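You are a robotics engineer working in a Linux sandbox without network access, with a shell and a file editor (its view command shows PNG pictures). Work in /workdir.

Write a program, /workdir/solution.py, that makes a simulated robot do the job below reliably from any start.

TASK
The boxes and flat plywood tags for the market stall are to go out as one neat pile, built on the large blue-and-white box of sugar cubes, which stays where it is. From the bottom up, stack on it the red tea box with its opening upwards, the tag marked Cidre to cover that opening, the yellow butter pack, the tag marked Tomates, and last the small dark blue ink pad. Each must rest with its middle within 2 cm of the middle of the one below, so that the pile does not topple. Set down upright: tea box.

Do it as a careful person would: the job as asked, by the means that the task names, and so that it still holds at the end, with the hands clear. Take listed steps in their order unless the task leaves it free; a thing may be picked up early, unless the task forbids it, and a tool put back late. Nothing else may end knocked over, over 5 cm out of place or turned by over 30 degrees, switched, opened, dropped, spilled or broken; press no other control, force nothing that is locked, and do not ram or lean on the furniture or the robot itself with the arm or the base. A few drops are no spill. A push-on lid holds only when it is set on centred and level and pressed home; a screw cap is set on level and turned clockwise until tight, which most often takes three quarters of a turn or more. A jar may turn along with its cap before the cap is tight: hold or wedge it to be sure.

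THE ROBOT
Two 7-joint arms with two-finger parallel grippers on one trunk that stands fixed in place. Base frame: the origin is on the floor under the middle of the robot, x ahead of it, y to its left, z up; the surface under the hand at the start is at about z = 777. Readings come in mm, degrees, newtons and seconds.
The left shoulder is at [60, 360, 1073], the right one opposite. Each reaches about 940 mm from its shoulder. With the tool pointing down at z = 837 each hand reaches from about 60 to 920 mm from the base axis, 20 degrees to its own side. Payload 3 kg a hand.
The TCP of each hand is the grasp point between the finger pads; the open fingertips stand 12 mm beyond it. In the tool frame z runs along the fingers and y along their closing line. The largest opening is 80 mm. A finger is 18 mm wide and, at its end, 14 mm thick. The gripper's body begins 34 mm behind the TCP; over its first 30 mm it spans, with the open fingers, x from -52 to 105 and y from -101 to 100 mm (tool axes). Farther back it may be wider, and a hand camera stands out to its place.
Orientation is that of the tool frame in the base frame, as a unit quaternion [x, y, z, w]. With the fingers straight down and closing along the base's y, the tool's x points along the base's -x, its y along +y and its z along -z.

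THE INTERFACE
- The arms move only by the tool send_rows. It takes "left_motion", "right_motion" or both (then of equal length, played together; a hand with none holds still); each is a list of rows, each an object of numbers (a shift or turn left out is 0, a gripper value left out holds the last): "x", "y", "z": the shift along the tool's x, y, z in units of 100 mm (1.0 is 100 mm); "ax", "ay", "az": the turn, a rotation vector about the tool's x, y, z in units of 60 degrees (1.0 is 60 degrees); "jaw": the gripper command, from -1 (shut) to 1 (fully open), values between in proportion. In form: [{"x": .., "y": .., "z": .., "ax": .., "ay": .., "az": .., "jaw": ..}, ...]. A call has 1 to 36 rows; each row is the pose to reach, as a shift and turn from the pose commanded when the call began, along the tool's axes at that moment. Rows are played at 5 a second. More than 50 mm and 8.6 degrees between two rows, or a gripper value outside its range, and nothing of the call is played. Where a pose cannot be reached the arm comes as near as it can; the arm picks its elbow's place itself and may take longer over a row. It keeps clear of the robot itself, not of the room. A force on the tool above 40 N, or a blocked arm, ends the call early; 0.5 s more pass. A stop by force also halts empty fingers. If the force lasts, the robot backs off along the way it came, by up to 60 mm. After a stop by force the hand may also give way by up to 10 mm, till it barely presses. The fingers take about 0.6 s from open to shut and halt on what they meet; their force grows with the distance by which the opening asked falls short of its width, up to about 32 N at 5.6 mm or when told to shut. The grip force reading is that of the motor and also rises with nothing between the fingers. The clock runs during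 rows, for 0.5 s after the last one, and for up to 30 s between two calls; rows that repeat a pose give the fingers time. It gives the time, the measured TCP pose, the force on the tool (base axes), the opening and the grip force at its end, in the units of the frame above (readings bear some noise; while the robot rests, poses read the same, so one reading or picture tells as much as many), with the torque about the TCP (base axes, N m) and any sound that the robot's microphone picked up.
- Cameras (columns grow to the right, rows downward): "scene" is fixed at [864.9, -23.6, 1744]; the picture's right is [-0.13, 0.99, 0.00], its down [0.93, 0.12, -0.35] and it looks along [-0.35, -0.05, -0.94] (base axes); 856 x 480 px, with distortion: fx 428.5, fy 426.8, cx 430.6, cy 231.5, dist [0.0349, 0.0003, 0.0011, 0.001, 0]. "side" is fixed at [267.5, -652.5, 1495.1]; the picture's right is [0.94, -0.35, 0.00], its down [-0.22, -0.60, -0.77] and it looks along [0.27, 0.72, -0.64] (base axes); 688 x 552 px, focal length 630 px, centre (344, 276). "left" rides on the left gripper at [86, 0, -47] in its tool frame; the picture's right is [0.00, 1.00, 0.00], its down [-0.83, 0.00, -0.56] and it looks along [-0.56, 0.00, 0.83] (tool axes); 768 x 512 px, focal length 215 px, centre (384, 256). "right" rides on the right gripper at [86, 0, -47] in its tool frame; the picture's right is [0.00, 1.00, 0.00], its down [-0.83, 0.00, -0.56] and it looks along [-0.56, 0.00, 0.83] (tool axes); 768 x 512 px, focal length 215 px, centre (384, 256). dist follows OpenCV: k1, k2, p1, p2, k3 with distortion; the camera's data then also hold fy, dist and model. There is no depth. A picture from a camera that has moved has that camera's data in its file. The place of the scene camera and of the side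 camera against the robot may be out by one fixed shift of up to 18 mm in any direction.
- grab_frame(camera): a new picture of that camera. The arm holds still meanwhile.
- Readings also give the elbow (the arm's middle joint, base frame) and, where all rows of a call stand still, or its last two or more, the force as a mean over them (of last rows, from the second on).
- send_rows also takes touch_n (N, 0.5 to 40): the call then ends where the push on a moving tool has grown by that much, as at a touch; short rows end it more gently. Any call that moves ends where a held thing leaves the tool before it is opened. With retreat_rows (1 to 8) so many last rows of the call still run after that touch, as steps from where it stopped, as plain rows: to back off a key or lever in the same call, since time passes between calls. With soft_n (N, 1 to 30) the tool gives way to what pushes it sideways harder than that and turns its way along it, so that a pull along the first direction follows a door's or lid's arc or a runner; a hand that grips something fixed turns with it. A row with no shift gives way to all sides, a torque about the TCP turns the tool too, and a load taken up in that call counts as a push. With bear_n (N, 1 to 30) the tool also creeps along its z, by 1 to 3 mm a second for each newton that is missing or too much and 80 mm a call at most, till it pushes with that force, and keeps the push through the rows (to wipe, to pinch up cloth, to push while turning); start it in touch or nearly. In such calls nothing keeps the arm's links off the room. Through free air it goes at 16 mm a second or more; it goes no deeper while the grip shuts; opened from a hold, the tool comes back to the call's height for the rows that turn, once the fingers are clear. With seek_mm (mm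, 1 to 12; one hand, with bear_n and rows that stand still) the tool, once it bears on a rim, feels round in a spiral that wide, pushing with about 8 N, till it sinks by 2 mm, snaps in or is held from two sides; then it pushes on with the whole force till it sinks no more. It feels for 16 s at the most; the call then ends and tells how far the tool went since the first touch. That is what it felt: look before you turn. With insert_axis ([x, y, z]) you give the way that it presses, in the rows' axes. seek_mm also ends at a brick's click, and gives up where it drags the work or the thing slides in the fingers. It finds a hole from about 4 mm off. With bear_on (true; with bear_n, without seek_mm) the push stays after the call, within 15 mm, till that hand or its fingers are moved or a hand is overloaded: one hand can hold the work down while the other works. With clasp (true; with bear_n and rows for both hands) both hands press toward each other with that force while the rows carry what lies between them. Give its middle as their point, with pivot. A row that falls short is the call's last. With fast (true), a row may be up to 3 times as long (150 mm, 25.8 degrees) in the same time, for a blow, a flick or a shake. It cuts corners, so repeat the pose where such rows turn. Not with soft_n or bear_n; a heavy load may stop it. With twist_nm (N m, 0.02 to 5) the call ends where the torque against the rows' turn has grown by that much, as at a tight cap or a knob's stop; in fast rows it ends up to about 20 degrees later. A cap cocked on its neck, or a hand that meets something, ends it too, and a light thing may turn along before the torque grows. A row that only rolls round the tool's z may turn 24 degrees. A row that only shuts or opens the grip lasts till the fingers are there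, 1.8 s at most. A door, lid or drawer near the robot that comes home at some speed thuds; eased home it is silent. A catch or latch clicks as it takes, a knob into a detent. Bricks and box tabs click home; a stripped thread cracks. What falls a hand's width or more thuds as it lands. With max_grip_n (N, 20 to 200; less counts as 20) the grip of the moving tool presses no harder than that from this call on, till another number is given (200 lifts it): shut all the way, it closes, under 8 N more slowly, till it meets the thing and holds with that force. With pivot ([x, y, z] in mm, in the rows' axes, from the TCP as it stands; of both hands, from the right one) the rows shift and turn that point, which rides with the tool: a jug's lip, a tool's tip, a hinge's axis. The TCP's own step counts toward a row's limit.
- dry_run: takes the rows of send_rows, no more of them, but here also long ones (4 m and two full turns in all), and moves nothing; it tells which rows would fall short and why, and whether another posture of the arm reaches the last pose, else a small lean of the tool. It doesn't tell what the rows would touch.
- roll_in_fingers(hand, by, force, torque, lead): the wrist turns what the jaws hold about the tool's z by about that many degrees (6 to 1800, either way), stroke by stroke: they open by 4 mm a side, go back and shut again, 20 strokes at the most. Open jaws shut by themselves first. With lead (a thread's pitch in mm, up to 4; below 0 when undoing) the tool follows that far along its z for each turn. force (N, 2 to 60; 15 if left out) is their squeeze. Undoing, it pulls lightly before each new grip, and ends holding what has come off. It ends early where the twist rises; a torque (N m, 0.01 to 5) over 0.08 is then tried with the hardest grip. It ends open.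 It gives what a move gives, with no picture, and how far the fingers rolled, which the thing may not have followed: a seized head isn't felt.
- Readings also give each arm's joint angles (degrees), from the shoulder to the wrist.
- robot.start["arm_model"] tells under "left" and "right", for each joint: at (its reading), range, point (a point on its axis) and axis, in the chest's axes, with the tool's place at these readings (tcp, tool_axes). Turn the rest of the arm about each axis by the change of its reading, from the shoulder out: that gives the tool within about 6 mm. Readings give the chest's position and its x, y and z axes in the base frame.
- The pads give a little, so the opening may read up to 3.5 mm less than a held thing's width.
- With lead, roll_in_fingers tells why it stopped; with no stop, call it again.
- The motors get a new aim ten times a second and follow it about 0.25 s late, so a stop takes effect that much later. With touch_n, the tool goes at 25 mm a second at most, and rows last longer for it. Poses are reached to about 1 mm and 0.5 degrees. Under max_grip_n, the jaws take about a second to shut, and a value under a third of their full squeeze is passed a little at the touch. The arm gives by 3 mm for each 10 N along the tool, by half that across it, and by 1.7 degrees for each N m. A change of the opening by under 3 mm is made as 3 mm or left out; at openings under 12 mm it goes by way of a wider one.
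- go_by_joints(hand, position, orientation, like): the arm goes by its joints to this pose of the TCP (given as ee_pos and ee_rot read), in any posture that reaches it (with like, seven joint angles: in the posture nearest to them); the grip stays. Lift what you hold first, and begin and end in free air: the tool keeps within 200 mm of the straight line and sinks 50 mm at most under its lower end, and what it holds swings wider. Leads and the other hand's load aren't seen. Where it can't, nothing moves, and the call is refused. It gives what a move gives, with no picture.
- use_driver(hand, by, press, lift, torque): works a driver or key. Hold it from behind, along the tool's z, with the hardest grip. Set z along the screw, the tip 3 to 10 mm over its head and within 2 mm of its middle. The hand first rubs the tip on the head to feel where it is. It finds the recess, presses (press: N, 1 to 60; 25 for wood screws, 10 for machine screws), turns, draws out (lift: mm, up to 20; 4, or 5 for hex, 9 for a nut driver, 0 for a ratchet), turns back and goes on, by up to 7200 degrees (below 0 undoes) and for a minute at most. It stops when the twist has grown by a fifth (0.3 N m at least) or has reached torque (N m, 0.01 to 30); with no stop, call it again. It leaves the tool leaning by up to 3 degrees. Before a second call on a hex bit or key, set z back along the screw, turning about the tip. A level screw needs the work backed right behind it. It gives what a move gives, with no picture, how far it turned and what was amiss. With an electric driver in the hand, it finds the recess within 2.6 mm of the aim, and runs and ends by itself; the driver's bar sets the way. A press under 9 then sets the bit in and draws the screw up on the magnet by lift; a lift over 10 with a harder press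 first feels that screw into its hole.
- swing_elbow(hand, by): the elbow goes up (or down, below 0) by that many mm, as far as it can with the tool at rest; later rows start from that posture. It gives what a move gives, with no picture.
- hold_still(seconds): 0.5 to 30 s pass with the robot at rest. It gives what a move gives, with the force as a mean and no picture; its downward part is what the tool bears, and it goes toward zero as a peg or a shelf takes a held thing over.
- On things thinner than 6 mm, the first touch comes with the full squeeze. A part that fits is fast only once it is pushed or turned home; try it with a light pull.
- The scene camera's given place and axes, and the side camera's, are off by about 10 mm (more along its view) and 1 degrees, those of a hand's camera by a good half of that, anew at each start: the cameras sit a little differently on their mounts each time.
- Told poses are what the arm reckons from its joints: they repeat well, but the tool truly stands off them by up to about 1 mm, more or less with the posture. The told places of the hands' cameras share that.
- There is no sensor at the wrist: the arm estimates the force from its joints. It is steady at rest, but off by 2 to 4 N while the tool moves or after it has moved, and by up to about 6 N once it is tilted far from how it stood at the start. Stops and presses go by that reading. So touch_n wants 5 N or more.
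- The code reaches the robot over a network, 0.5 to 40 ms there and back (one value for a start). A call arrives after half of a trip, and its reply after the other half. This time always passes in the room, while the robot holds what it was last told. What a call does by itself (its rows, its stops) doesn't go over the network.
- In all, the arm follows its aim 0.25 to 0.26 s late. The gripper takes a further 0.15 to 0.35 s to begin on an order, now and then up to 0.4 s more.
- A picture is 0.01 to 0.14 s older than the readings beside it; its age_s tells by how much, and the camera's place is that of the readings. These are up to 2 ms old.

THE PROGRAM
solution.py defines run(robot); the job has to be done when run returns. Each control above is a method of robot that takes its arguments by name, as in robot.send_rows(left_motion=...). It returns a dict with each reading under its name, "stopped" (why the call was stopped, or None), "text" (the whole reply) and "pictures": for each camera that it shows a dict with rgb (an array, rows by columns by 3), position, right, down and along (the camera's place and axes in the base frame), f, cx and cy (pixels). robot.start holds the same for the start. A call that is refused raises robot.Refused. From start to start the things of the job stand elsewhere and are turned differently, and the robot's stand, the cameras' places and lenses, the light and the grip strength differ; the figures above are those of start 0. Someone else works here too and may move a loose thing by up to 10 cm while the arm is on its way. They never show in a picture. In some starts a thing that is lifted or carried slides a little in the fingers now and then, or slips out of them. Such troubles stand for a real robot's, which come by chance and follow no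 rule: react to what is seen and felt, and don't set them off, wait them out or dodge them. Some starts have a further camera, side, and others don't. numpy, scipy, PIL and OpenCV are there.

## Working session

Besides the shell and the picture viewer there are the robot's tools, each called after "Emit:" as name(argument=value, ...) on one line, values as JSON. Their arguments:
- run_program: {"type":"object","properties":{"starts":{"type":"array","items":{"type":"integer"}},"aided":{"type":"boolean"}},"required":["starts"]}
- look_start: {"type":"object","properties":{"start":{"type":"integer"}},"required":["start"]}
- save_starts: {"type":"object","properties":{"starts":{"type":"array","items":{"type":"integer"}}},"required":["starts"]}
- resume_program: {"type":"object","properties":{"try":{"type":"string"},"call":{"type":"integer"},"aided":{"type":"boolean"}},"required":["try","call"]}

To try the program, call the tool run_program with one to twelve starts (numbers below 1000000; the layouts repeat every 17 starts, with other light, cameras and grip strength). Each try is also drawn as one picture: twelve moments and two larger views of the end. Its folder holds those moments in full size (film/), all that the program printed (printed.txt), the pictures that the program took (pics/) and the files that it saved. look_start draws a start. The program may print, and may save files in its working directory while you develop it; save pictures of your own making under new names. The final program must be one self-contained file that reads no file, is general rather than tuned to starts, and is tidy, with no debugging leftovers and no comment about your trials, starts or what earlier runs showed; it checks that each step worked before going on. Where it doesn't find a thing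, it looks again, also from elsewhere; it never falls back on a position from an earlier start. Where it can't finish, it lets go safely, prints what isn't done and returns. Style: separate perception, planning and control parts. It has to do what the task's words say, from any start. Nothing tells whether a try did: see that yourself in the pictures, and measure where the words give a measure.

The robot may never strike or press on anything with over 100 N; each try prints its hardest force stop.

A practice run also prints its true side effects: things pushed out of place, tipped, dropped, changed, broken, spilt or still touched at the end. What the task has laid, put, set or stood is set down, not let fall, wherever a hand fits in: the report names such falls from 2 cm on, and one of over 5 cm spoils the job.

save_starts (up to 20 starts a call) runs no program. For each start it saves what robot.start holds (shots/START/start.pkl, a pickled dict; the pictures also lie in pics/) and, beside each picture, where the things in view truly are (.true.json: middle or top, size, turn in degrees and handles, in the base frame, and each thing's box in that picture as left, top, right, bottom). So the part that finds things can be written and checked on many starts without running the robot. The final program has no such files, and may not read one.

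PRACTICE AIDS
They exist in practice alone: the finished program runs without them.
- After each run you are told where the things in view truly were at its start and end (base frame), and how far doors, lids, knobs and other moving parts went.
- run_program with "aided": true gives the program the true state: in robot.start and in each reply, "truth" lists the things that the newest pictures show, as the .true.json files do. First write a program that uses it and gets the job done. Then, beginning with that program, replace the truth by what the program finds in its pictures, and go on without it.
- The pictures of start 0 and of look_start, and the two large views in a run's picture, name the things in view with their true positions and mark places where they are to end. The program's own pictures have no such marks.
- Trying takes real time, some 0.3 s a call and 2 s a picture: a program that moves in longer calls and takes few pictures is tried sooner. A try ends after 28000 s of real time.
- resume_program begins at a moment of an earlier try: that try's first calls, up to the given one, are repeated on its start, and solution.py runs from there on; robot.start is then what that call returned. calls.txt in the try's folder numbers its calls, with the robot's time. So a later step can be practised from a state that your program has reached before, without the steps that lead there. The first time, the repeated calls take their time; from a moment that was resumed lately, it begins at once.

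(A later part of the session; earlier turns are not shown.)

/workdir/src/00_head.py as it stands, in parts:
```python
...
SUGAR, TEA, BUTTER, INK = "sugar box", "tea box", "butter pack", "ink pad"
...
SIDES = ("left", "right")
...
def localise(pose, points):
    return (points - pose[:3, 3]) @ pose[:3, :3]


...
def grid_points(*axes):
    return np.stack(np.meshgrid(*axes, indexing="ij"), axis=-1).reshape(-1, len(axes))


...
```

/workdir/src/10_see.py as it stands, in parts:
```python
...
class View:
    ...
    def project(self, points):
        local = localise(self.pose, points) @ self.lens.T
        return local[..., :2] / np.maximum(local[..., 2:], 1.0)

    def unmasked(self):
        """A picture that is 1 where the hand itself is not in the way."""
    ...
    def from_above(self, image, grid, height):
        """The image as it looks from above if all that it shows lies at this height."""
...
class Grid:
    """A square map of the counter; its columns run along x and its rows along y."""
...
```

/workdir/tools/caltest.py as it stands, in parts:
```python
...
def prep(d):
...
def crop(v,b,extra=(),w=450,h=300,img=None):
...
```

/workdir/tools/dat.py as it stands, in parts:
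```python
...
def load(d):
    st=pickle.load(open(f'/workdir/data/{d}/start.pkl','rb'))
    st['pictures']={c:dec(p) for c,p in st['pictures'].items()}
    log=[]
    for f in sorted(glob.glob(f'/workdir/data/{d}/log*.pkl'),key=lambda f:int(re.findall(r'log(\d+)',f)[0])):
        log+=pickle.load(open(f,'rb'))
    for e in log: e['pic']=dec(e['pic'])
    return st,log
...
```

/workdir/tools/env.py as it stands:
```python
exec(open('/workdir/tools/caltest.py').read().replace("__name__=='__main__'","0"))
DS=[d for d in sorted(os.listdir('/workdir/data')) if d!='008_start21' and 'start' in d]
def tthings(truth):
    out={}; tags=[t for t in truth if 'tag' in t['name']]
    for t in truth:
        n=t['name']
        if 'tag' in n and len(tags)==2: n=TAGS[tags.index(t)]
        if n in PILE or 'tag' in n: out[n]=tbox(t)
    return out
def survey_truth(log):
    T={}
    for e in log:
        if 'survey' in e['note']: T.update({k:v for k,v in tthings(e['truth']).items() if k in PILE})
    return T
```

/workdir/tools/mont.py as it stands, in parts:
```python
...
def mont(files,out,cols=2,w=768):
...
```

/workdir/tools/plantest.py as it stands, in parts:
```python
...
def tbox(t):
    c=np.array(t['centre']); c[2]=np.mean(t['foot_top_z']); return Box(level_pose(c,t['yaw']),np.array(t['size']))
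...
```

View /workdir/viz/m.png

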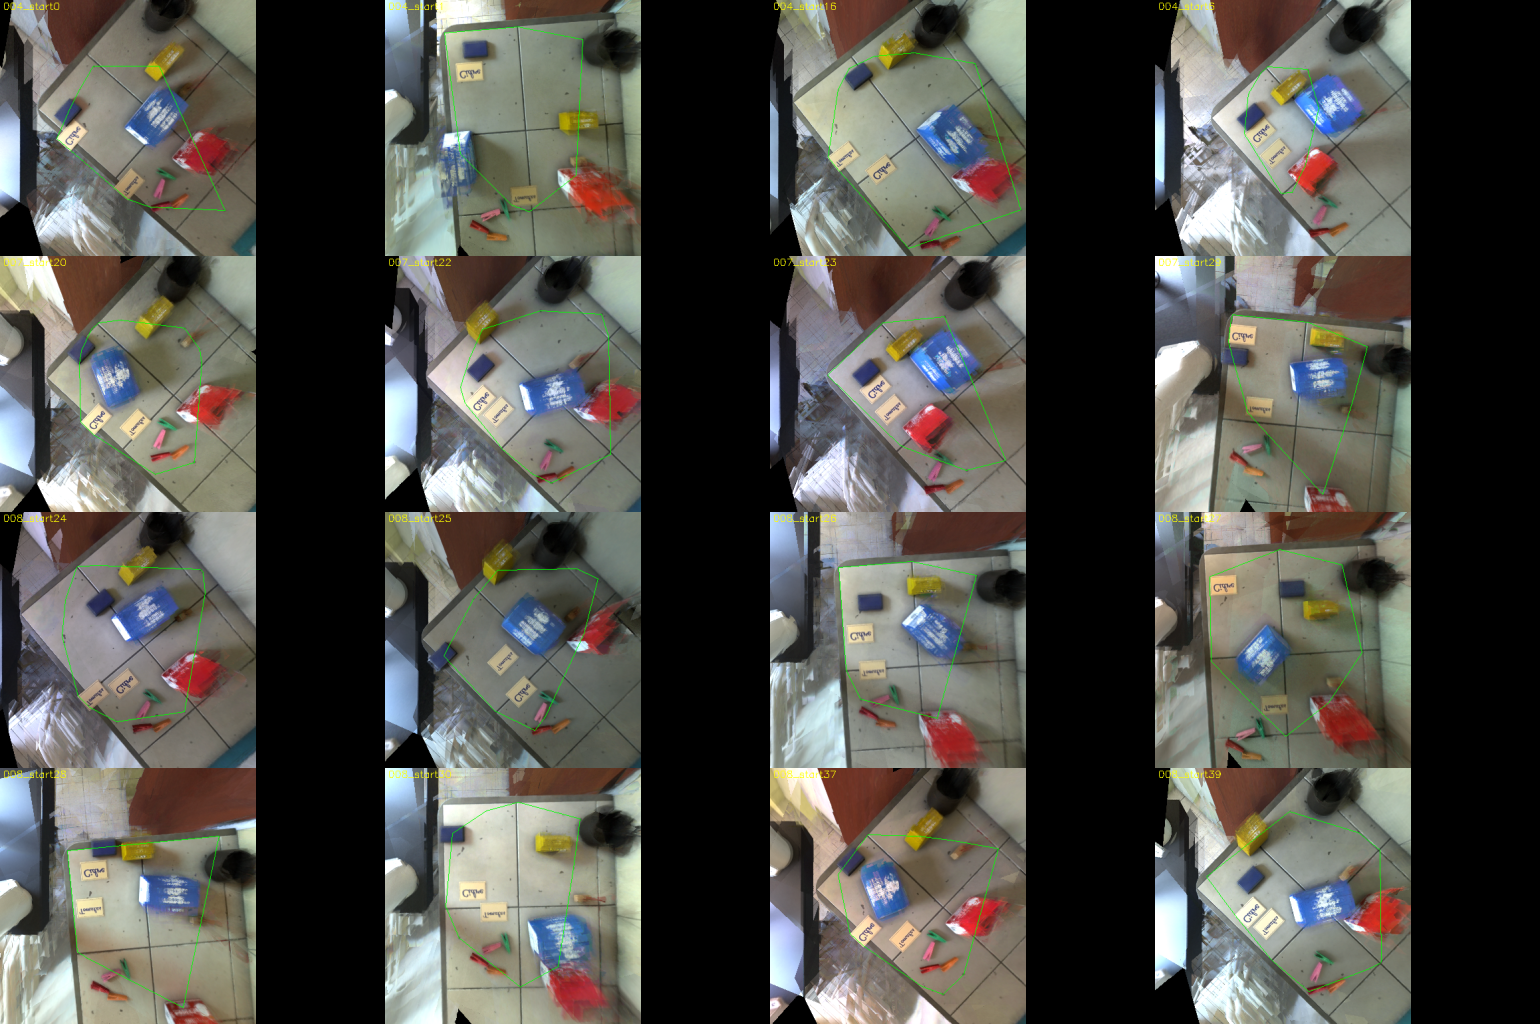

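```bash
cd /workdir && cat tools/mont.py; cat > /tmp/a.py <<'E'
exec(open('/workdir/tools/env.py').read())
def agreed_edges(views, grid, height):
    ways, seen = 0, 0
    for view in views:
        grey = np.log(cv2.cvtColor(view.rgb, cv2.COLOR_RGB2GRAY) + np.float32(12))
        plan = cv2.GaussianBlur(view.from_above(cv2.GaussianBlur(grey,(0,0),.7), grid, height), (0, 0), 0.8)
        slope = cv2.Sobel(plan, -1, 1, 0) + 1j * cv2.Sobel(plan, -1, 0, 1)
        mask = cv2.erode(view.from_above(view.unmasked(), grid, height), np.ones((7, 7), np.uint8))
        ways, seen = ways + mask * slope / np.hypot(np.abs(slope), 0.08), seen + mask
    return np.abs(ways) / np.maximum(seen, 6)
ims=[]
for d in DS:
    st,log,cams,P=prep(d); T=survey_truth(log); z=T[SUGAR].bottom
    V=[e['v'] for e in log if 'survey' in e['note']]
    g=Grid(np.mean([b.centre for b in T.values()],0),500,2.)
    t0=time.time()
    hs=np.arange(-6,7,1.5); sc=[(np.maximum(agreed_edges(V,g,z+h)-.7,0)).sum() for h in hs]
    k=int(np.argmax(sc)); c=np.polyfit(hs[k-1:k+2],sc[k-1:k+2],2)
    low=P[abs(P[:,2]-z-1)<5][:,2]-z
    print(d,np.int32(sc),round(-c[1]/2/c[0],1),np.percentile(low,[10,25,50,75]).round(1),time.time()-t0)
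    A=agreed_edges(V,g,z)
    n,L,S,_=cv2.connectedComponentsWithStats(np.uint8(A>.72))
    keep=(S[:,4]>=40); keep[0]=0
    im=cv2.cvtColor(np.uint8(np.clip(A*200,0,255)),cv2.COLOR_GRAY2BGR); im[keep[L]]=(0,0,255)
    H=cv2.convexHull(np.int32(np.argwhere(keep[L])[:,::-1]))
    cv2.polylines(im,[H],True,(0,255,0))
    cv2.putText(im,d,(4,14),0,.5,(0,255,255)); ims.append(cv2.resize(im,(300,300),interpolation=cv2.INTER_AREA))
ims+=[ims[0]*0]*(20-len(ims))
cv2.imwrite('viz/m.png',np.vstack([np.hstack(ims[i:i+5]) for i in range(0,20,5)]))
E
rm viz/m.png; python3 -W ignore /tmp/a.py
```

```text
import cv2,numpy as np,sys,os
def mont(files,out,cols=2,w=768):
    ims=[]
    for f in files:
        im=cv2.imread(f) if isinstance(f,str) else f
        h=int(w*2/3); s=min(w/im.shape[1],h/im.shape[0]); im=cv2.resize(im,None,fx=s,fy=s,interpolation=cv2.INTER_AREA)
        c=np.zeros((h,w,3),np.uint8); c[:im.shape[0],:im.shape[1]]=im[:h,:w]
        if isinstance(f,str): cv2.putText(c,os.path.basename(f),(5,18),0,.6,(0,255,255),1)
        ims.append(c)
    while len(ims)%cols: ims.append(np.zeros_like(ims[0]))
    cv2.imwrite(out,np.vstack([np.hstack(ims[i:i+cols]) for i in range(0,len(ims),cols)]))
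if __name__=='__main__':
    mont(sys.argv[4:],sys.argv[1],int(sys.argv[2]),int(sys.argv[3]))
004_start0 [2019 2382 2777 3173 3515 3744 3801 3687 3443] 2.7 [2.2 3.1 4.  4.9] 0.5923643112182617
004_start1 [2119 2612 3208 3801 4269 4417 4206 3726 3157] 1.4 [0.8 1.8 3.  3.2] 0.5606048107147217
004_start16 [3187 3773 4383 4934 5316 5407 5209 4763 4228] 1.2 [0.6 1.  2.5 2.8] 0.507396936416626
004_start6 [2663 3105 3557 3969 4293 4462 4407 4125 3715] 1.9 [1.7 2.6 2.8 3. ] 0.5635731220245361
007_start20 [2359 2867 3410 3911 4326 4552 4518 4255 3878] 2.1 [0.8 1.7 2.3 2.8] 0.5429589748382568
007_start22 [3284 3823 4360 4849 5188 5298 5144 4795 4351] 1.4 [1.1 2.3 2.4 2.6] 0.590388298034668
007_start23 [2393 2833 3315 3781 4171 4428 4486 4306 3962] 2.6 [2.1 3.3 3.6 3.7] 0.5907547473907471
007_start29 [1670 2081 2588 3122 3587 3814 3735 3365 2861] 1.9 [1.4 1.8 3.1 3.6] 0.5762550830841064
008_start24 [3202 3777 4357 4895 5297 5418 5264 4885 4398] 1.4 [0.9 1.3 2.8 3.1] 0.5586991310119629
008_start25 [3090 3585 4105 4533 4812 4856 4667 4325 3929] 1.0 [0.5 1.4 2.3 2.5] 0.5619337558746338
008_start26 [2257 2625 3074 3568 4019 4309 4331 4092 3684] 2.4 [1.3 2.1 3.2 3.5] 0.5222830772399902
008_start27 [1963 2403 2876 3354 3669 3686 3397 2945 2487] 0.8 [0.4 1.  2.  2.5] 0.5676226615905762
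008_start28 [2413 2824 3279 3759 4128 4285 4165 3798 3331] 1.6 [0.8 1.6 2.6 2.9] 0.5229096412658691
008_start30 [2196 2665 3181 3692 4105 4315 4211 3836 3336] 1.8 [0.6 1.6 3.2 3.7] 0.5355367660522461
008_start37 [2898 3440 3955 4363 4597 4595 4360 3979 3568] 0.7 [0.1 1.2 2.1 2.4] 0.5511801242828369
008_start39 [3210 3749 4288 4790 5186 5356 5285 4999 4588] 1.8 [1.8 2.7 3.  3.2] 0.5415189266204834
008_start46 [1592 1954 2433 2991 3514 3870 3911 3601 3069] 2.4 [1.1 2.  3.5 4. ] 0.49933743476867676
```

View /workdir/viz/m.png

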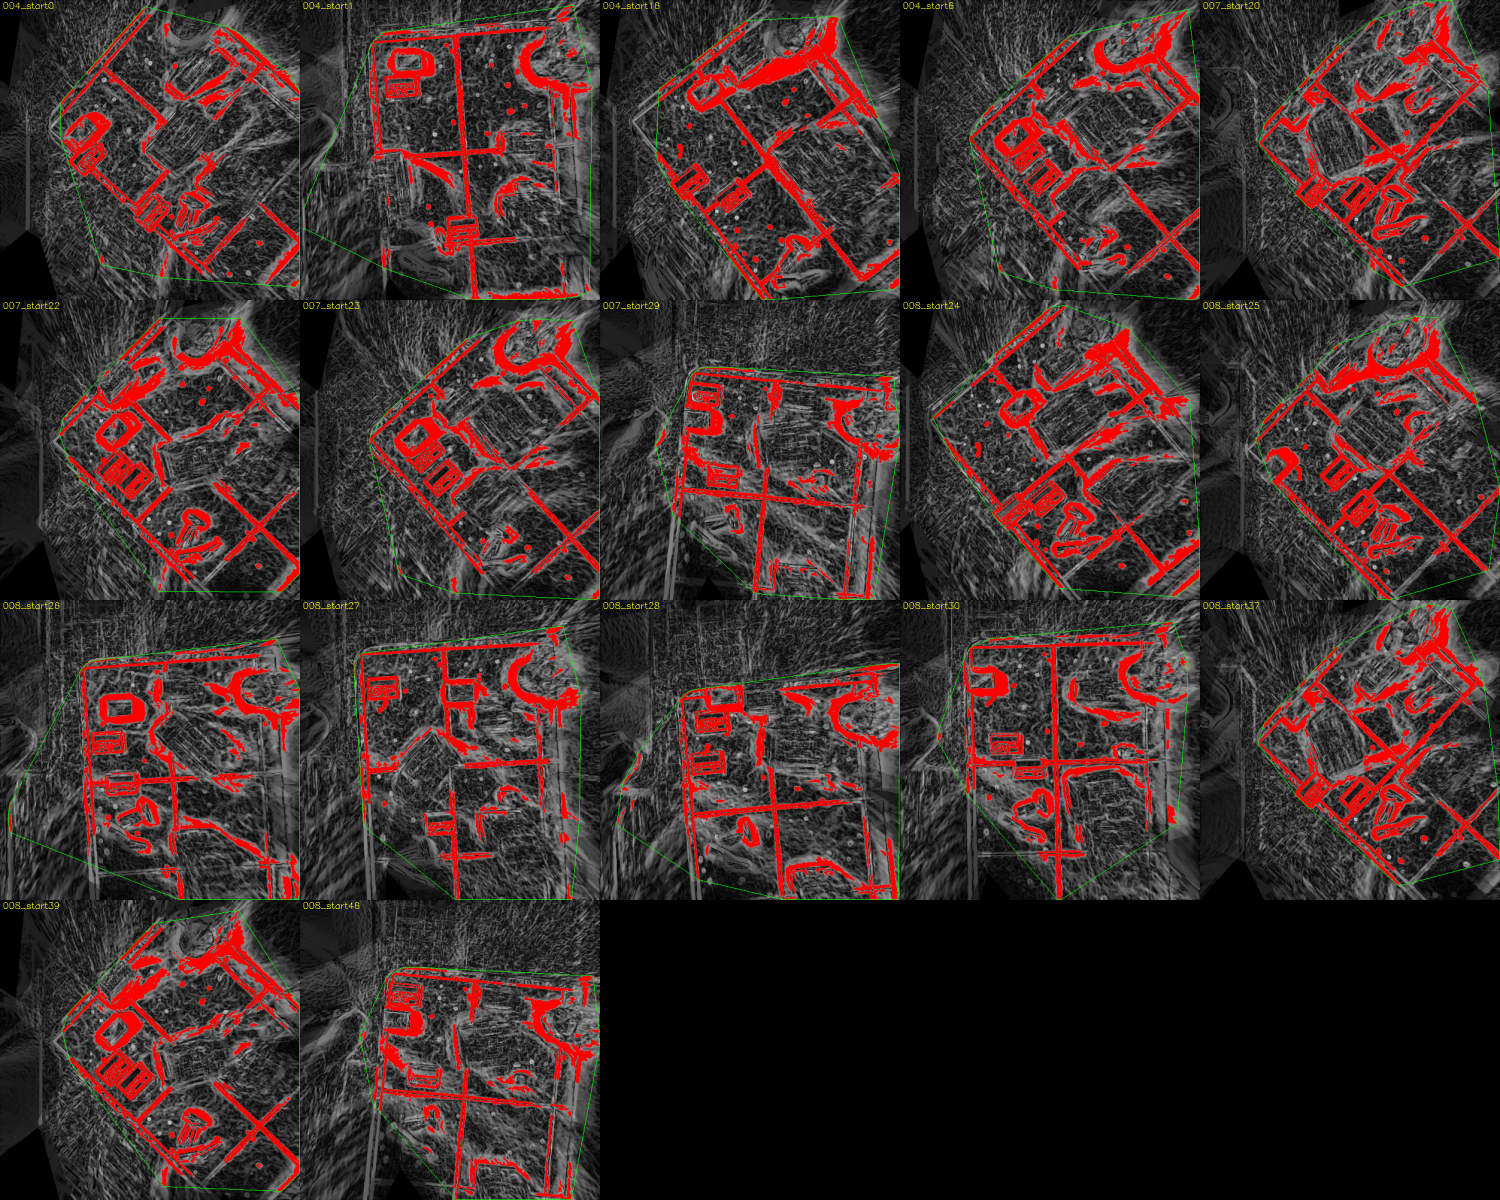

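```bash
cd /workdir && cat > /tmp/a.py <<'E'
exec(open('/workdir/tools/env.py').read())
def agreed_edges(views, grid, height):
    ways, seen = 0, 0
    for view in views:
        grey = np.log(cv2.cvtColor(view.rgb, cv2.COLOR_RGB2GRAY) + np.float32(12))
        plan = view.from_above(cv2.GaussianBlur(grey,(0,0),.7), grid, height)
        plan = cv2.GaussianBlur(plan, (0, 0), 0.8)-cv2.GaussianBlur(plan, (0, 0), 3)
        slope = cv2.Sobel(plan, -1, 1, 0) + 1j * cv2.Sobel(plan, -1, 0, 1)
        mask = cv2.erode(view.from_above(view.unmasked(), grid, height), np.ones((9, 9), np.uint8))
        ways, seen = ways + mask * slope / np.hypot(np.abs(slope), 0.04), seen + mask
    return np.abs(ways) / np.maximum(seen, 7)
ims=[]
for d in DS:
    st,log,cams,P=prep(d); T=survey_truth(log); z=T[SUGAR].bottom
    V=[e['v'] for e in log if 'survey' in e['note']]
    g=Grid(np.mean([b.centre for b in T.values()],0),500,2.)
    A=agreed_edges(V,g,z); B=np.maximum(agreed_edges(V,g,z+20),agreed_edges(V,g,z-20))
    n,L,S,_=cv2.connectedComponentsWithStats(np.uint8((A>.72)&(A-B>.15)))
    keep=(S[:,4]>=25); keep[0]=0
    im=cv2.cvtColor(np.uint8(np.clip(A*200,0,255)),cv2.COLOR_GRAY2BGR); im[keep[L]]=(0,0,255)
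    H=cv2.convexHull(np.int32(np.argwhere(keep[L])[:,::-1]))
    cv2.polylines(im,[H],True,(0,255,0),2)
    cv2.putText(im,d,(4,14),0,.5,(0,255,255)); ims.append(cv2.resize(im,(250,250),interpolation=cv2.INTER_AREA))
ims+=[ims[0]*0]*(18-len(ims))
cv2.imwrite('viz/m.png',np.vstack([np.hstack(ims[i:i+6]) for i in range(0,18,6)]))
E
rm viz/m.png; python3 -W ignore /tmp/a.py
```

```text
(no output)
```

View /workdir/viz/m.png

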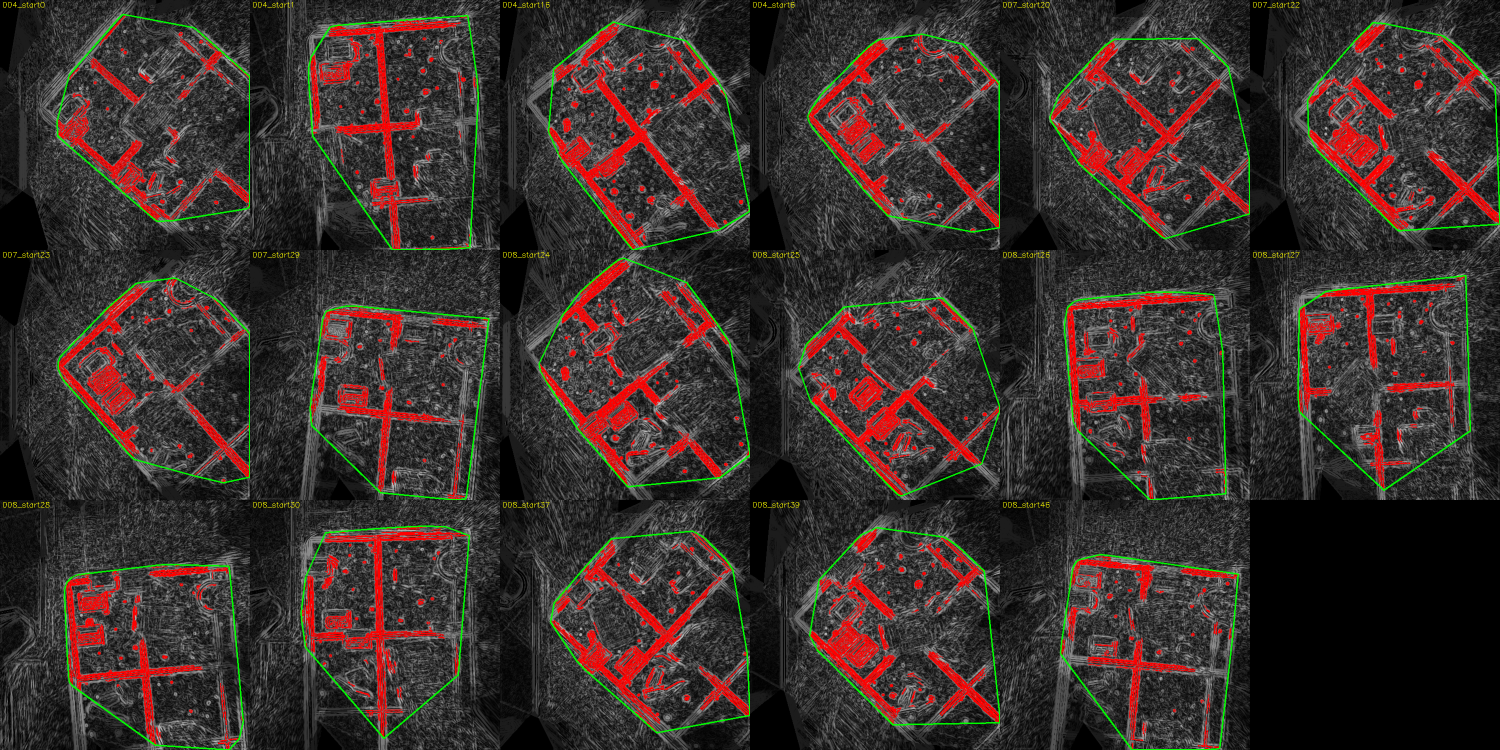

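```bash
cd /workdir && python3 -c "import matplotlib; print(matplotlib.__version__)"; cat > /tmp/a.py <<'E'
exec(open('/workdir/tools/env.py').read())
rows=[]; rng=np.random.default_rng(0)
def hull(v,b):
    m=np.zeros(v.rgb.shape[:2],np.uint8)
    if (localise(v.pose,b.corners)[:,2]>5).all(): cv2.fillConvexPoly(m,cv2.convexHull(np.int32(np.clip(v.project(b.corners),-5000,5000))),1)
    return m
for di,d in enumerate(DS):
    st,log,cams,P=prep(d); T=survey_truth(log); z=T[SUGAR].bottom
    Q=P[abs(P[:,2]-z-1)<4]; H=cv2.convexHull(np.float32(np.vstack([Q,*[b.centre for b in T.values()]])[:,:2]))[:,0]
    G=np.array([p for p in grid_points(np.arange(0,1200,8.),np.arange(-600,900,8.),(z,)) if cv2.pointPolygonTest(H,tuple(p[:2]),False)>0])
    W={s:[] for s in SIDES}
    for ei,e in enumerate(log):
        v=e['v']; un=v.unmasked(); TT=[(t['name'],tbox(t)) for t in e['truth'] if 'size' in t and max(t['size'])<200]
        M=[hull(v,b) for n,b in TT]
        img=cv2.GaussianBlur(v.rgb.astype(np.float32),(0,0),.8)
        free=un&(cv2.dilate(np.uint8(sum(M)>0),np.ones((9,9)))==0)
        p=np.int32(v.project(G)); p=p[(p>=0).all(1)&(p<(768,512)).all(1)]; p=p[free[p[:,1],p[:,0]]>0]
        c=img[p[:,1],p[:,0]]
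        if ei<10: W[e['cam']].append(np.median(c,0))
        if len(c): rows.append((di,ei,e['cam'],'counter',e['note'],c[rng.integers(len(c),size=200)]))
        for i,(n,b) in enumerate(TT):
            m=cv2.erode(M[i],np.ones((5,5)))&un
            for j,(n2,b2) in enumerate(TT):
                if j!=i and b2.top>b.top-1e-3 or (j!=i and b2.bottom<b.bottom+3 and b2.bottom>b.bottom-3): m&=1-cv2.dilate(M[j],np.ones((5,5)))
            c=img[m>0]
            if len(c)>50: rows.append((di,ei,e['cam'],n,e['note'],c[rng.integers(len(c),size=200)]))
    W={s:np.array(w) for s,w in W.items()}
    print(d,*[(np.median(w,0).round(),w[:,1].round()) for w in W.values()])
    rows=[r if r[0]!=di else r+(np.median(W[r[2]],0),) for r in rows]
pickle.dump(rows,open('/tmp/col.pkl','wb'))
E
python3 -W ignore /tmp/a.py | sed 's/array//g; s/, dtype=float32//g'
```

```text
004_start0 (([86., 84., 76.]), ([84., 92., 88., 82., 83.])) (([78., 76., 70.]), ([72., 76., 80., 79., 72.]))
004_start1 (([78., 82., 68.]), ([74., 82., 78., 83., 85.])) (([84., 89., 81.]), ([89., 88., 91., 90., 84.]))
004_start16 (([85., 91., 83.]), ([ 83., 106.,  88.,  91.,  94.])) (([88., 92., 81.]), ([85., 92., 94., 97., 91.]))
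004_start6 (([107., 112., 112.]), ([112., 130., 112., 110., 114.])) (([106., 110., 111.]), ([116., 110., 110., 111., 103.]))
007_start20 (([94., 93., 83.]), ([ 85.,  87.,  99.,  93., 105.])) (([76., 76., 66.]), ([76., 88., 78., 74., 70.]))
007_start22 (([81., 80., 83.]), ([74., 85., 83., 78., 80.])) (([81., 87., 79.]), ([ 87.,  86.,  90., 108.,  86.]))
007_start23 (([101., 100., 104.]), ([ 88., 102.,  99., 100., 107.])) (([85., 81., 80.]), ([81., 81., 93., 69., 84.]))
007_start29 (([71., 79., 72.]), ([ 78., 100.,  93.,  79.,  76.])) (([84., 79., 69.]), ([73., 79., 88., 75., 81.]))
008_start24 (([89., 84., 85.]), ([84., 89., 92., 80., 84.])) (([76., 73., 73.]), ([73., 78., 73., 69., 77.]))
008_start25 (([64., 67., 64.]), ([67., 65., 75., 66., 69.])) (([68., 69., 62.]), ([78., 65., 69., 67., 75.]))
008_start26 (([90., 92., 91.]), ([ 86., 103., 102.,  85.,  92.])) (([ 97., 100.,  95.]), ([100., 103.,  95.,  92., 102.]))
008_start27 (([67., 76., 65.]), ([73., 88., 79., 76., 76.])) (([81., 74., 64.]), ([71., 75., 88., 65., 74.]))
008_start28 (([96., 92., 79.]), ([ 88.,  88.,  92.,  96., 100.])) (([102., 102.,  90.]), ([102., 109., 114., 100.,  99.]))
008_start30 (([117., 116., 101.]), ([111., 125., 116., 113., 118.])) (([116., 119., 113.]), ([117., 127., 119., 124., 116.]))
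008_start37 (([91., 85., 73.]), ([77., 94., 85., 82., 85.])) (([80., 71., 67.]), ([76., 71., 72., 68., 71.]))
008_start39 (([ 96., 100.,  90.]), ([ 86.,  96., 102., 100., 102.])) (([81., 85., 80.]), ([83., 85., 89., 91., 80.]))Traceback (most recent call last):
  File "<string>", line 1, in <module>
    import matplotlib; print(matplotlib.__version__)
    ^^^^^^^^^^^^^^^^^
ModuleNotFoundError: No module named 'matplotlib'
Traceback (most recent call last):
  File "/tmp/a.py", line 16, in <module>
    free=un&(cv2.dilate(np.uint8(sum(M)>0),np.ones((9,9)))==0)
             ~~~~~~~~~~^^^^^^^^^^^^^^^^^^^^^^^^^^^^^^^^^^^
cv2.error: OpenCV(4.12.0) :-1: error: (-5:Bad argument) in function 'dilate'
> Overload resolution failed:
>  - src is not a numpy array, neither a scalar
>  - Expected Ptr<cv::UMat> for argument 'src'
```

```bash
cd /workdir && sed -i 's/sum(M)>0/sum(M,un*0)>0/' /tmp/a.py && python3 -W ignore /tmp/a.py >/dev/null; cat > /tmp/b.py <<'E'
import pickle,numpy as np,cv2
rows=pickle.load(open('/tmp/col.pkl','rb'))
print(set(r[3] for r in rows))
names=['counter','tag','butter','tea box','sugar','ink pad','peg','stamp','ashtray']
ims=[]
def plot(x,y,xr,yr,t,ticks):
    H=np.histogram2d(y,x,(250,250),(yr,xr))[0][::-1]; H=np.log1p(H); im=cv2.applyColorMap(np.uint8(H/H.max()*255),cv2.COLORMAP_INFERNO)
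    im=cv2.resize(im,(300,300))
    for k in np.arange(-5,5,ticks[0]):
        u=int((k-xr[0])/(xr[1]-xr[0])*300); cv2.line(im,(u,0),(u,300),(70,70,70) if abs(k)>1e-6 else (0,160,0)); cv2.putText(im,'%.1f'%k,(u,295),0,.3,(255,255,255))
    for k in np.arange(-5,5,ticks[1]):
        u=int(300-(k-yr[0])/(yr[1]-yr[0])*300); cv2.line(im,(0,u),(300,u),(70,70,70) if abs(k)>1e-6 else (0,160,0)); cv2.putText(im,'%.1f'%k,(0,u),0,.3,(255,255,255))
    cv2.putText(im,t,(25,14),0,.5,(0,255,255)); return im
A=[];B=[]
for n in names:
    c=np.vstack([np.log((r[5]+4)/(r[6]+4)) for r in rows if n in r[3] and (n!='counter' or r[3]==n)])
    A.append(plot(c[:,0]-c[:,1],c[:,2]-c[:,1],(-1.5,2),(-2.2,1.3),n+' r-g / b-g',(.5,.5)))
    B.append(plot(c[:,0]-c[:,2],c.max(1),(-2,2),(-2.5,1.3),n+' r-b / max',(.5,.5)))
A.append(A[0]*0);B.append(A[0]*0)
cv2.imwrite('/workdir/viz/m.png',np.vstack([np.hstack(A[:5]),np.hstack(B[:5]),np.hstack(A[5:]),np.hstack(B[5:])]))
E
rm viz/m.png; python3 /tmp/b.py
```

```text
{'butter pack', 'date stamp', 'plywood crate tag', 'ink pad', 'counter', 'ashtray', 'sugar box', 'clothes peg', 'tea box'}
```

View /workdir/viz/m.png

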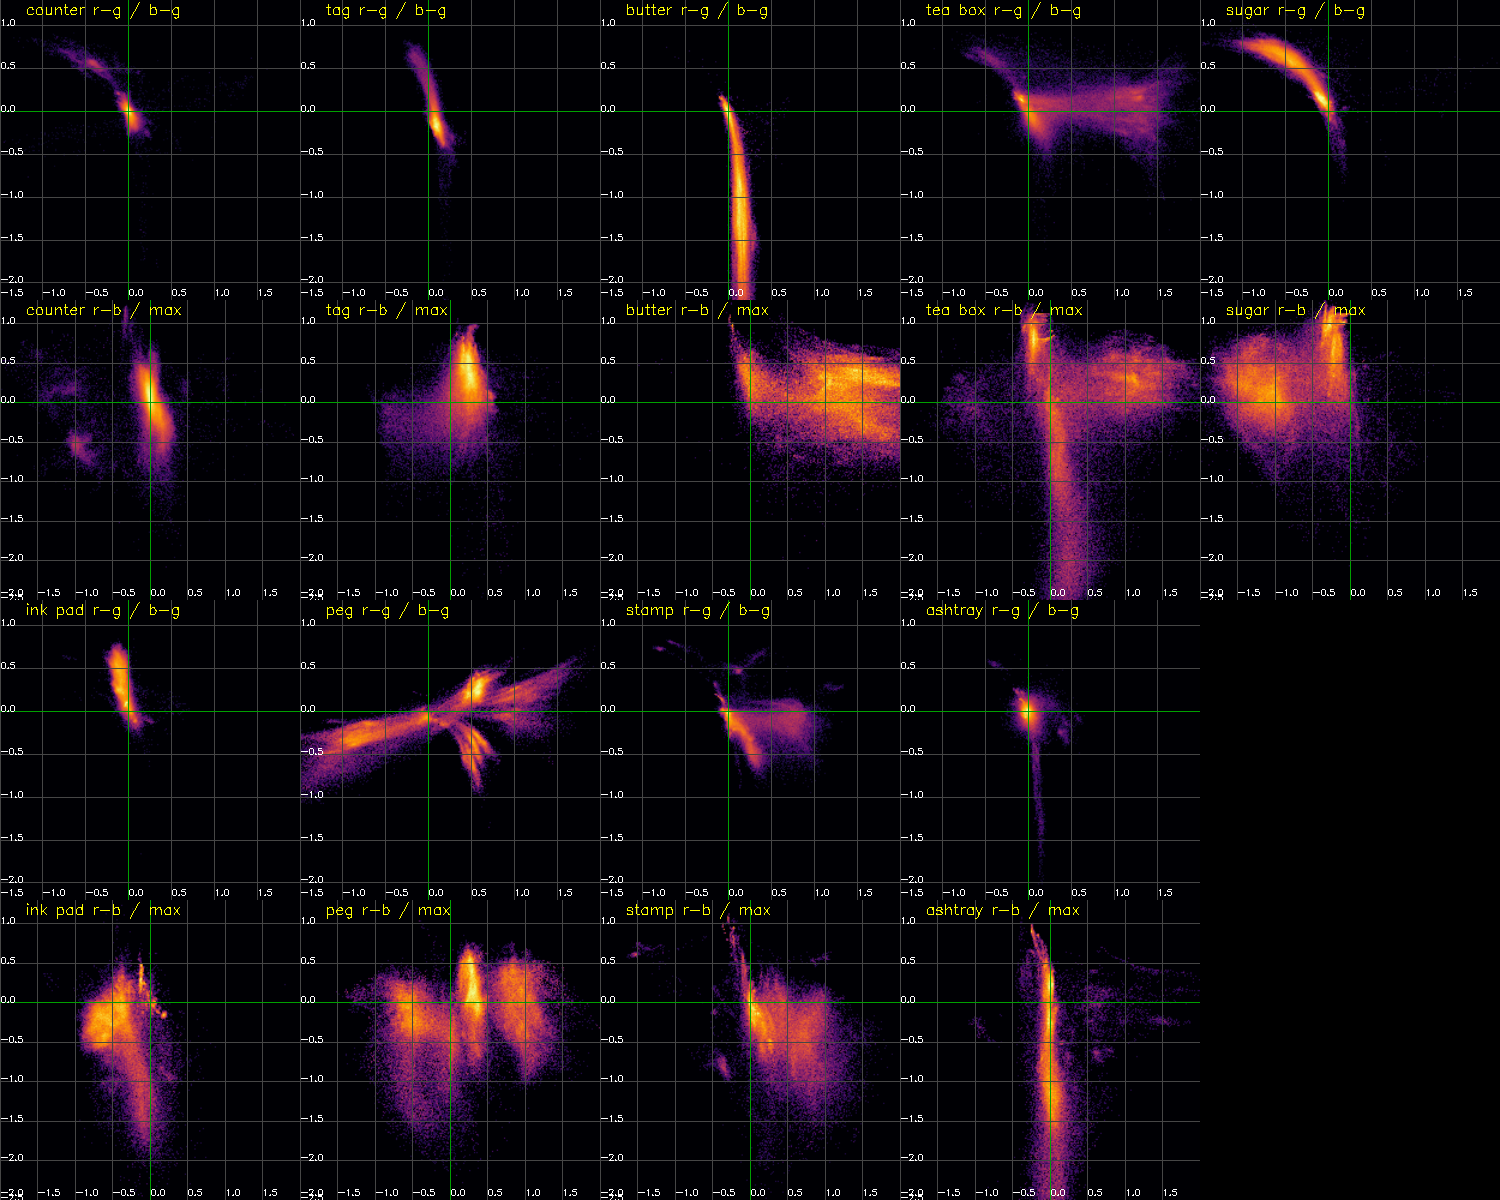

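```bash
cd /workdir && cat > /tmp/a.py <<'E'
exec(open('/workdir/tools/env.py').read())
ims=[]
for d,notes in [('008_start46',['tea box:hover','tea box:down','tea box:above','tea box:released','tag Cidre:above','tag Cidre:released','butter pack:above','butter pack:released','-tag Tomates:hover']),('008_start30',['tea box:hover','tea box:lifted','tea box:released','tag Tomates:above','tag Tomates:released','ink pad:hover','ink pad:released'])]:
    st,log,cams,P=prep(d)
    for n in notes:
        ims.append(lab([e for e in log if e['note']==n.strip('-')][-1]))
mont(ims,'viz/m.png',4,480)
E
rm viz/m.png; python3 -W ignore /tmp/a.py
```

```text
(no output)
```

View /workdir/viz/m.png

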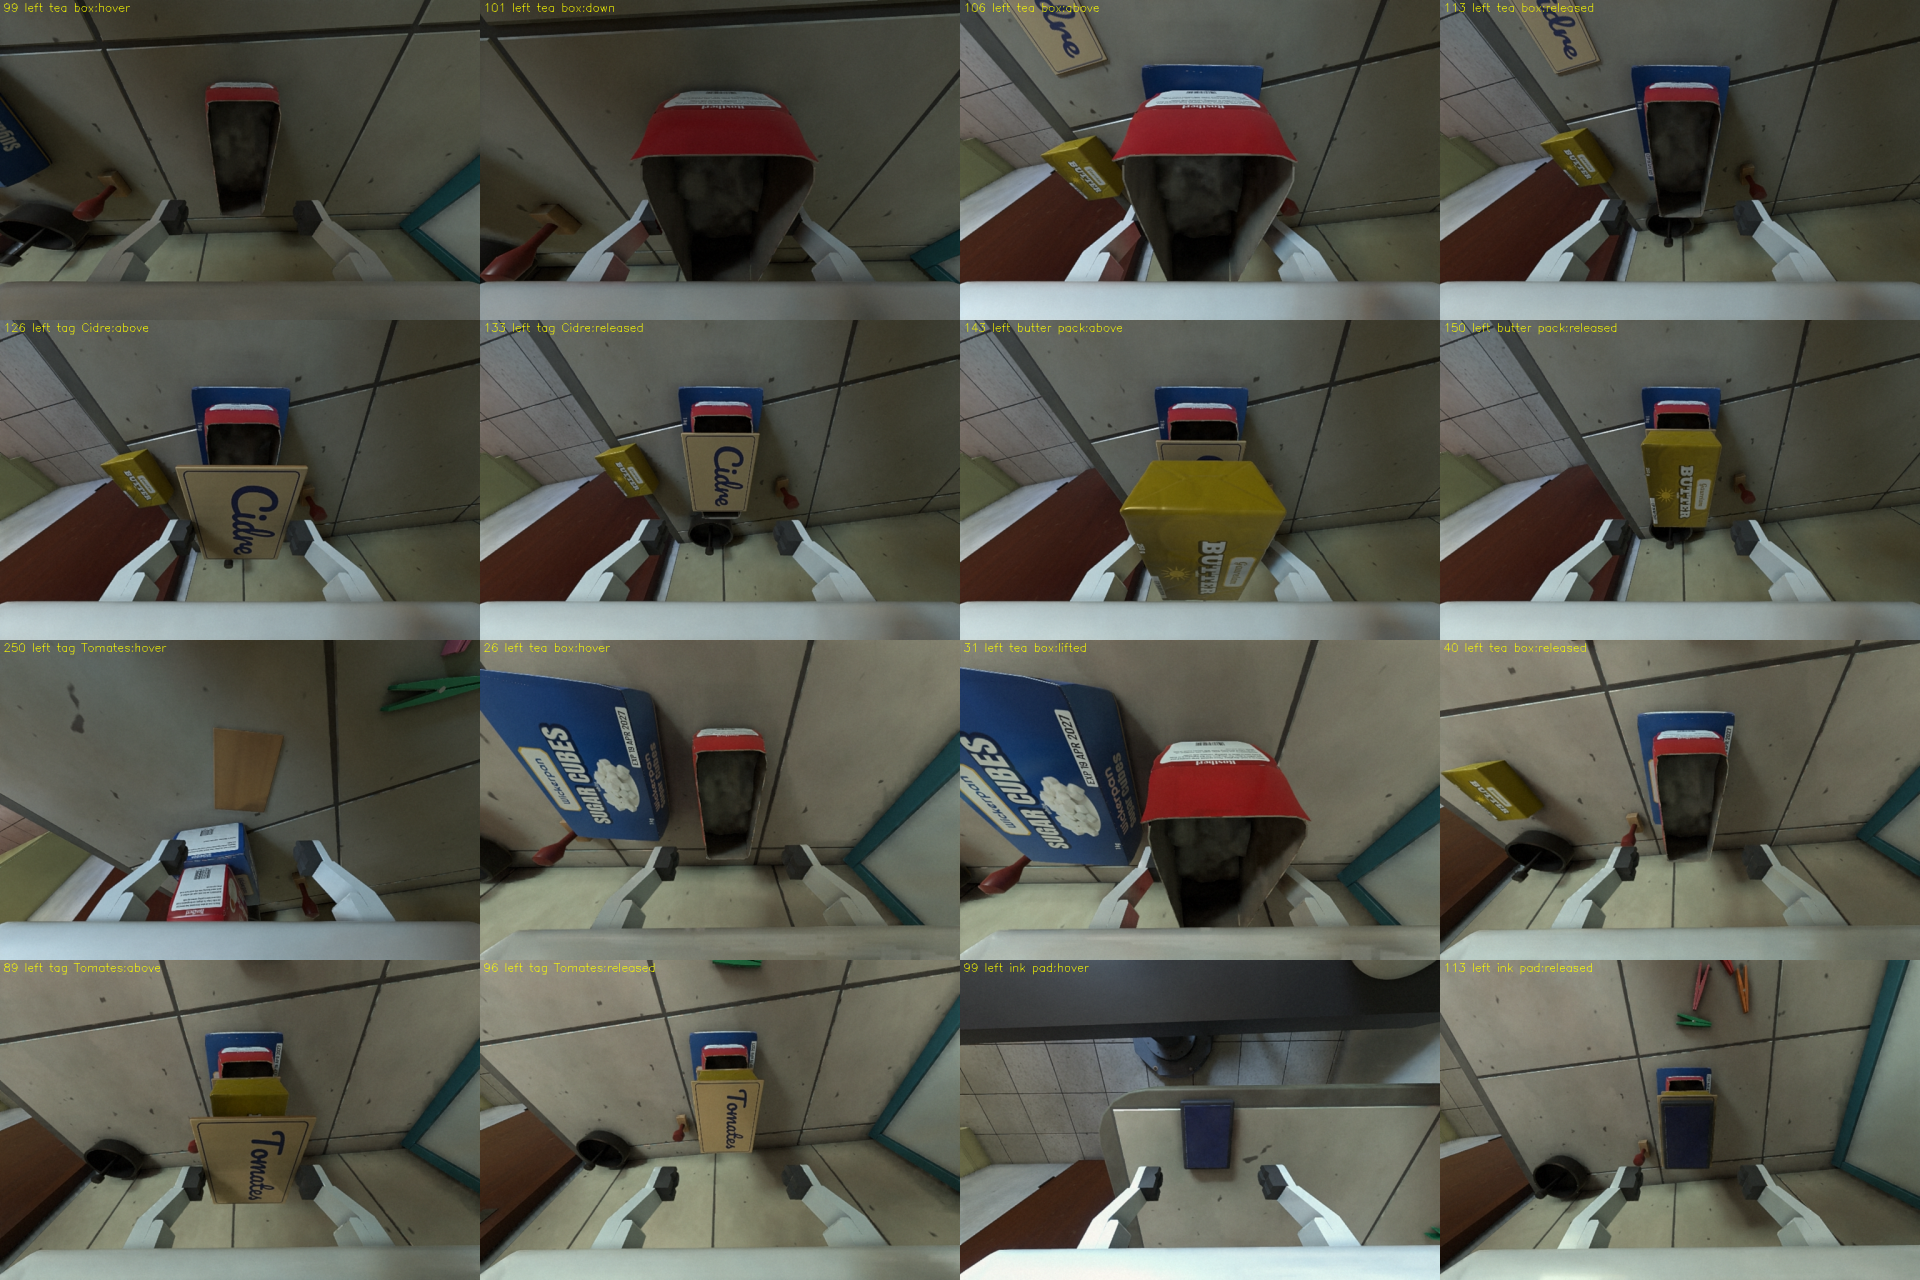

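```bash
cd /workdir && sed -n 186,203p runs/008_start46/printed.txt | cut -c1-200; cat > /tmp/a.py <<'E'
exec(open('/workdir/tools/env.py').read())
st,log,cams,P=prep('008_start46')
ims=[]
E=[e for e in log if e['n']>=172][:6]
for e in E:
    t=[t for t in e['truth'] if 'tag' in t['name'] and t['centre'][2]<850]
    print(e['n'],e['note'],t[:1])
    if t: ims.append(crop(e['v'],tbox(t[0])))
mont(ims,'viz/m.png',3,450)
E
rm viz/m.png; python3 -W ignore /tmp/a.py | cut -c1-330
```

```text
   true tag Tomates:lifted [354.0, 487.0, 819.0] 9.0 tilt 0 in tool [ 8.5 -0.1 11.8]
  #176 t=273.4 left n=14 [510.7, 389.8, 996.1] F=[0.5, -0.1, -0.6] w=59.6 g=0.1 q=[-3, -10, -1, 142, 0, 48, -8] stopped in row 13 (left hand): the held thing left the tool; the commanded pose is now t
SETBACK tag Tomates stopped in row 13 (left hand): the held thing left the tool; the commanded pose is now the measured one
   true tag Tomates:setback [397.0, 451.0, 808.0] 161.0 tilt 169 in tool [116.9  53.7 187.9]
  #178 t=274.7 left n=2 [510.6, 389.8, 996.4] F=[0.0, -2.6, -0.9] w=80.0 g=0.1 q=[-3, -11, -1, 142, 0, 48, -8]  
  #179 t=276.1 left n=4 [510.0, 389.8, 1067.0] F=[-0.7, 0.0, -0.9] w=80.0 g=0.1 q=[-3, -16, -1, 137, 0, 59, -8]  
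PLAN tag Tomates  left cost 0.4 grip [-8.  0. 12.] [-19.   0.] [-7.  0.] by [139. -82. 156.] 80.0
  #182 t=285.8 left n=7 [404.4, 448.8, 885.6] F=[-0.1, -1.1, -0.2] w=80.0 g=0.1 q=[-6, -11, -10, 164, -4, 27, -30]  
  #184 t=288.7 left n=12 [404.8, 448.6, 826.2] F=[0.9, 0.5, -0.8] w=80.0 g=0.1 q=[-4, 2, -10, 164, 1, 14, -34]  
  #185 t=291.0 left n=9 [404.8, 448.4, 814.1] F=[0.0, 0.9, -2.0] w=80.0 g=0.1 q=[-4, 5, -9, 163, 3, 12, -36]  
  #186 t=291.7 left n=1 [404.9, 448.5, 815.4] F=[-0.7, 2.3, -1.8] w=80.0 g=0.0 q=[-4, 5, -9, 163, 3, 12, -36]  
  #187 t=292.4 left n=1 [404.6, 448.3, 814.2] F=[-1.5, 1.0, -0.1] w=80.0 g=0.1 q=[-4, 5, -9, 163, 3, 12, -36]  
  #188 t=293.2 left n=1 [404.7, 448.4, 815.1] F=[0.1, 1.3, -0.6] w=80.0 g=0.1 q=[-4, 5, -9, 163, 3, 12, -36]  
   touch at -5.899999999999977 skim 1.0
  #190 t=297.5 left n=2 [404.6, 448.4, 815.1] F=[0.0, 1.3, -0.6] w=0.0 g=21.4 q=[-4, 5, -9, 163, 3, 12, -36]  
SETBACK tag Tomates grip
  #192 t=299.1 left n=2 [404.6, 448.4, 815.1] F=[0.3, 1.3, -0.4] w=79.2 g=0.1 q=[-4, 5, -9, 163, 3, 12, -36]  
  #193 t=300.4 left n=4 [404.9, 448.6, 885.2] F=[-0.8, 0.3, -0.6] w=79.2 g=0.1 q=[-5, -11, -10, 164, -5, 27, -30]  
172 tag Tomates:down [{'name': 'plywood crate tag', 'centre': [355.0, 487.0, 789.0], 'size': [100.0, 70.0, 3.0], 'yaw': 9.0, 'tilt': 0, 'foot_top_z': [788.0, 791.0]}]
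175 tag Tomates:lifted [{'name': 'plywood crate tag', 'centre': [354.0, 487.0, 819.0], 'size': [100.0, 70.0, 3.0], 'yaw': 9.0, 'tilt': 0, 'foot_top_z': [817.0, 820.0]}]
177 tag Tomates:setback [{'name': 'plywood crate tag', 'centre': [397.0, 451.0, 808.0], 'size': [100.0, 70.0, 3.0], 'yaw': 161.0, 'tilt': 169, 'foot_top_z': [796.0, 821.0]}]
180 tag Tomates:setback2 []
183 tag Tomates:hover []
189 tag Tomates:down []
```

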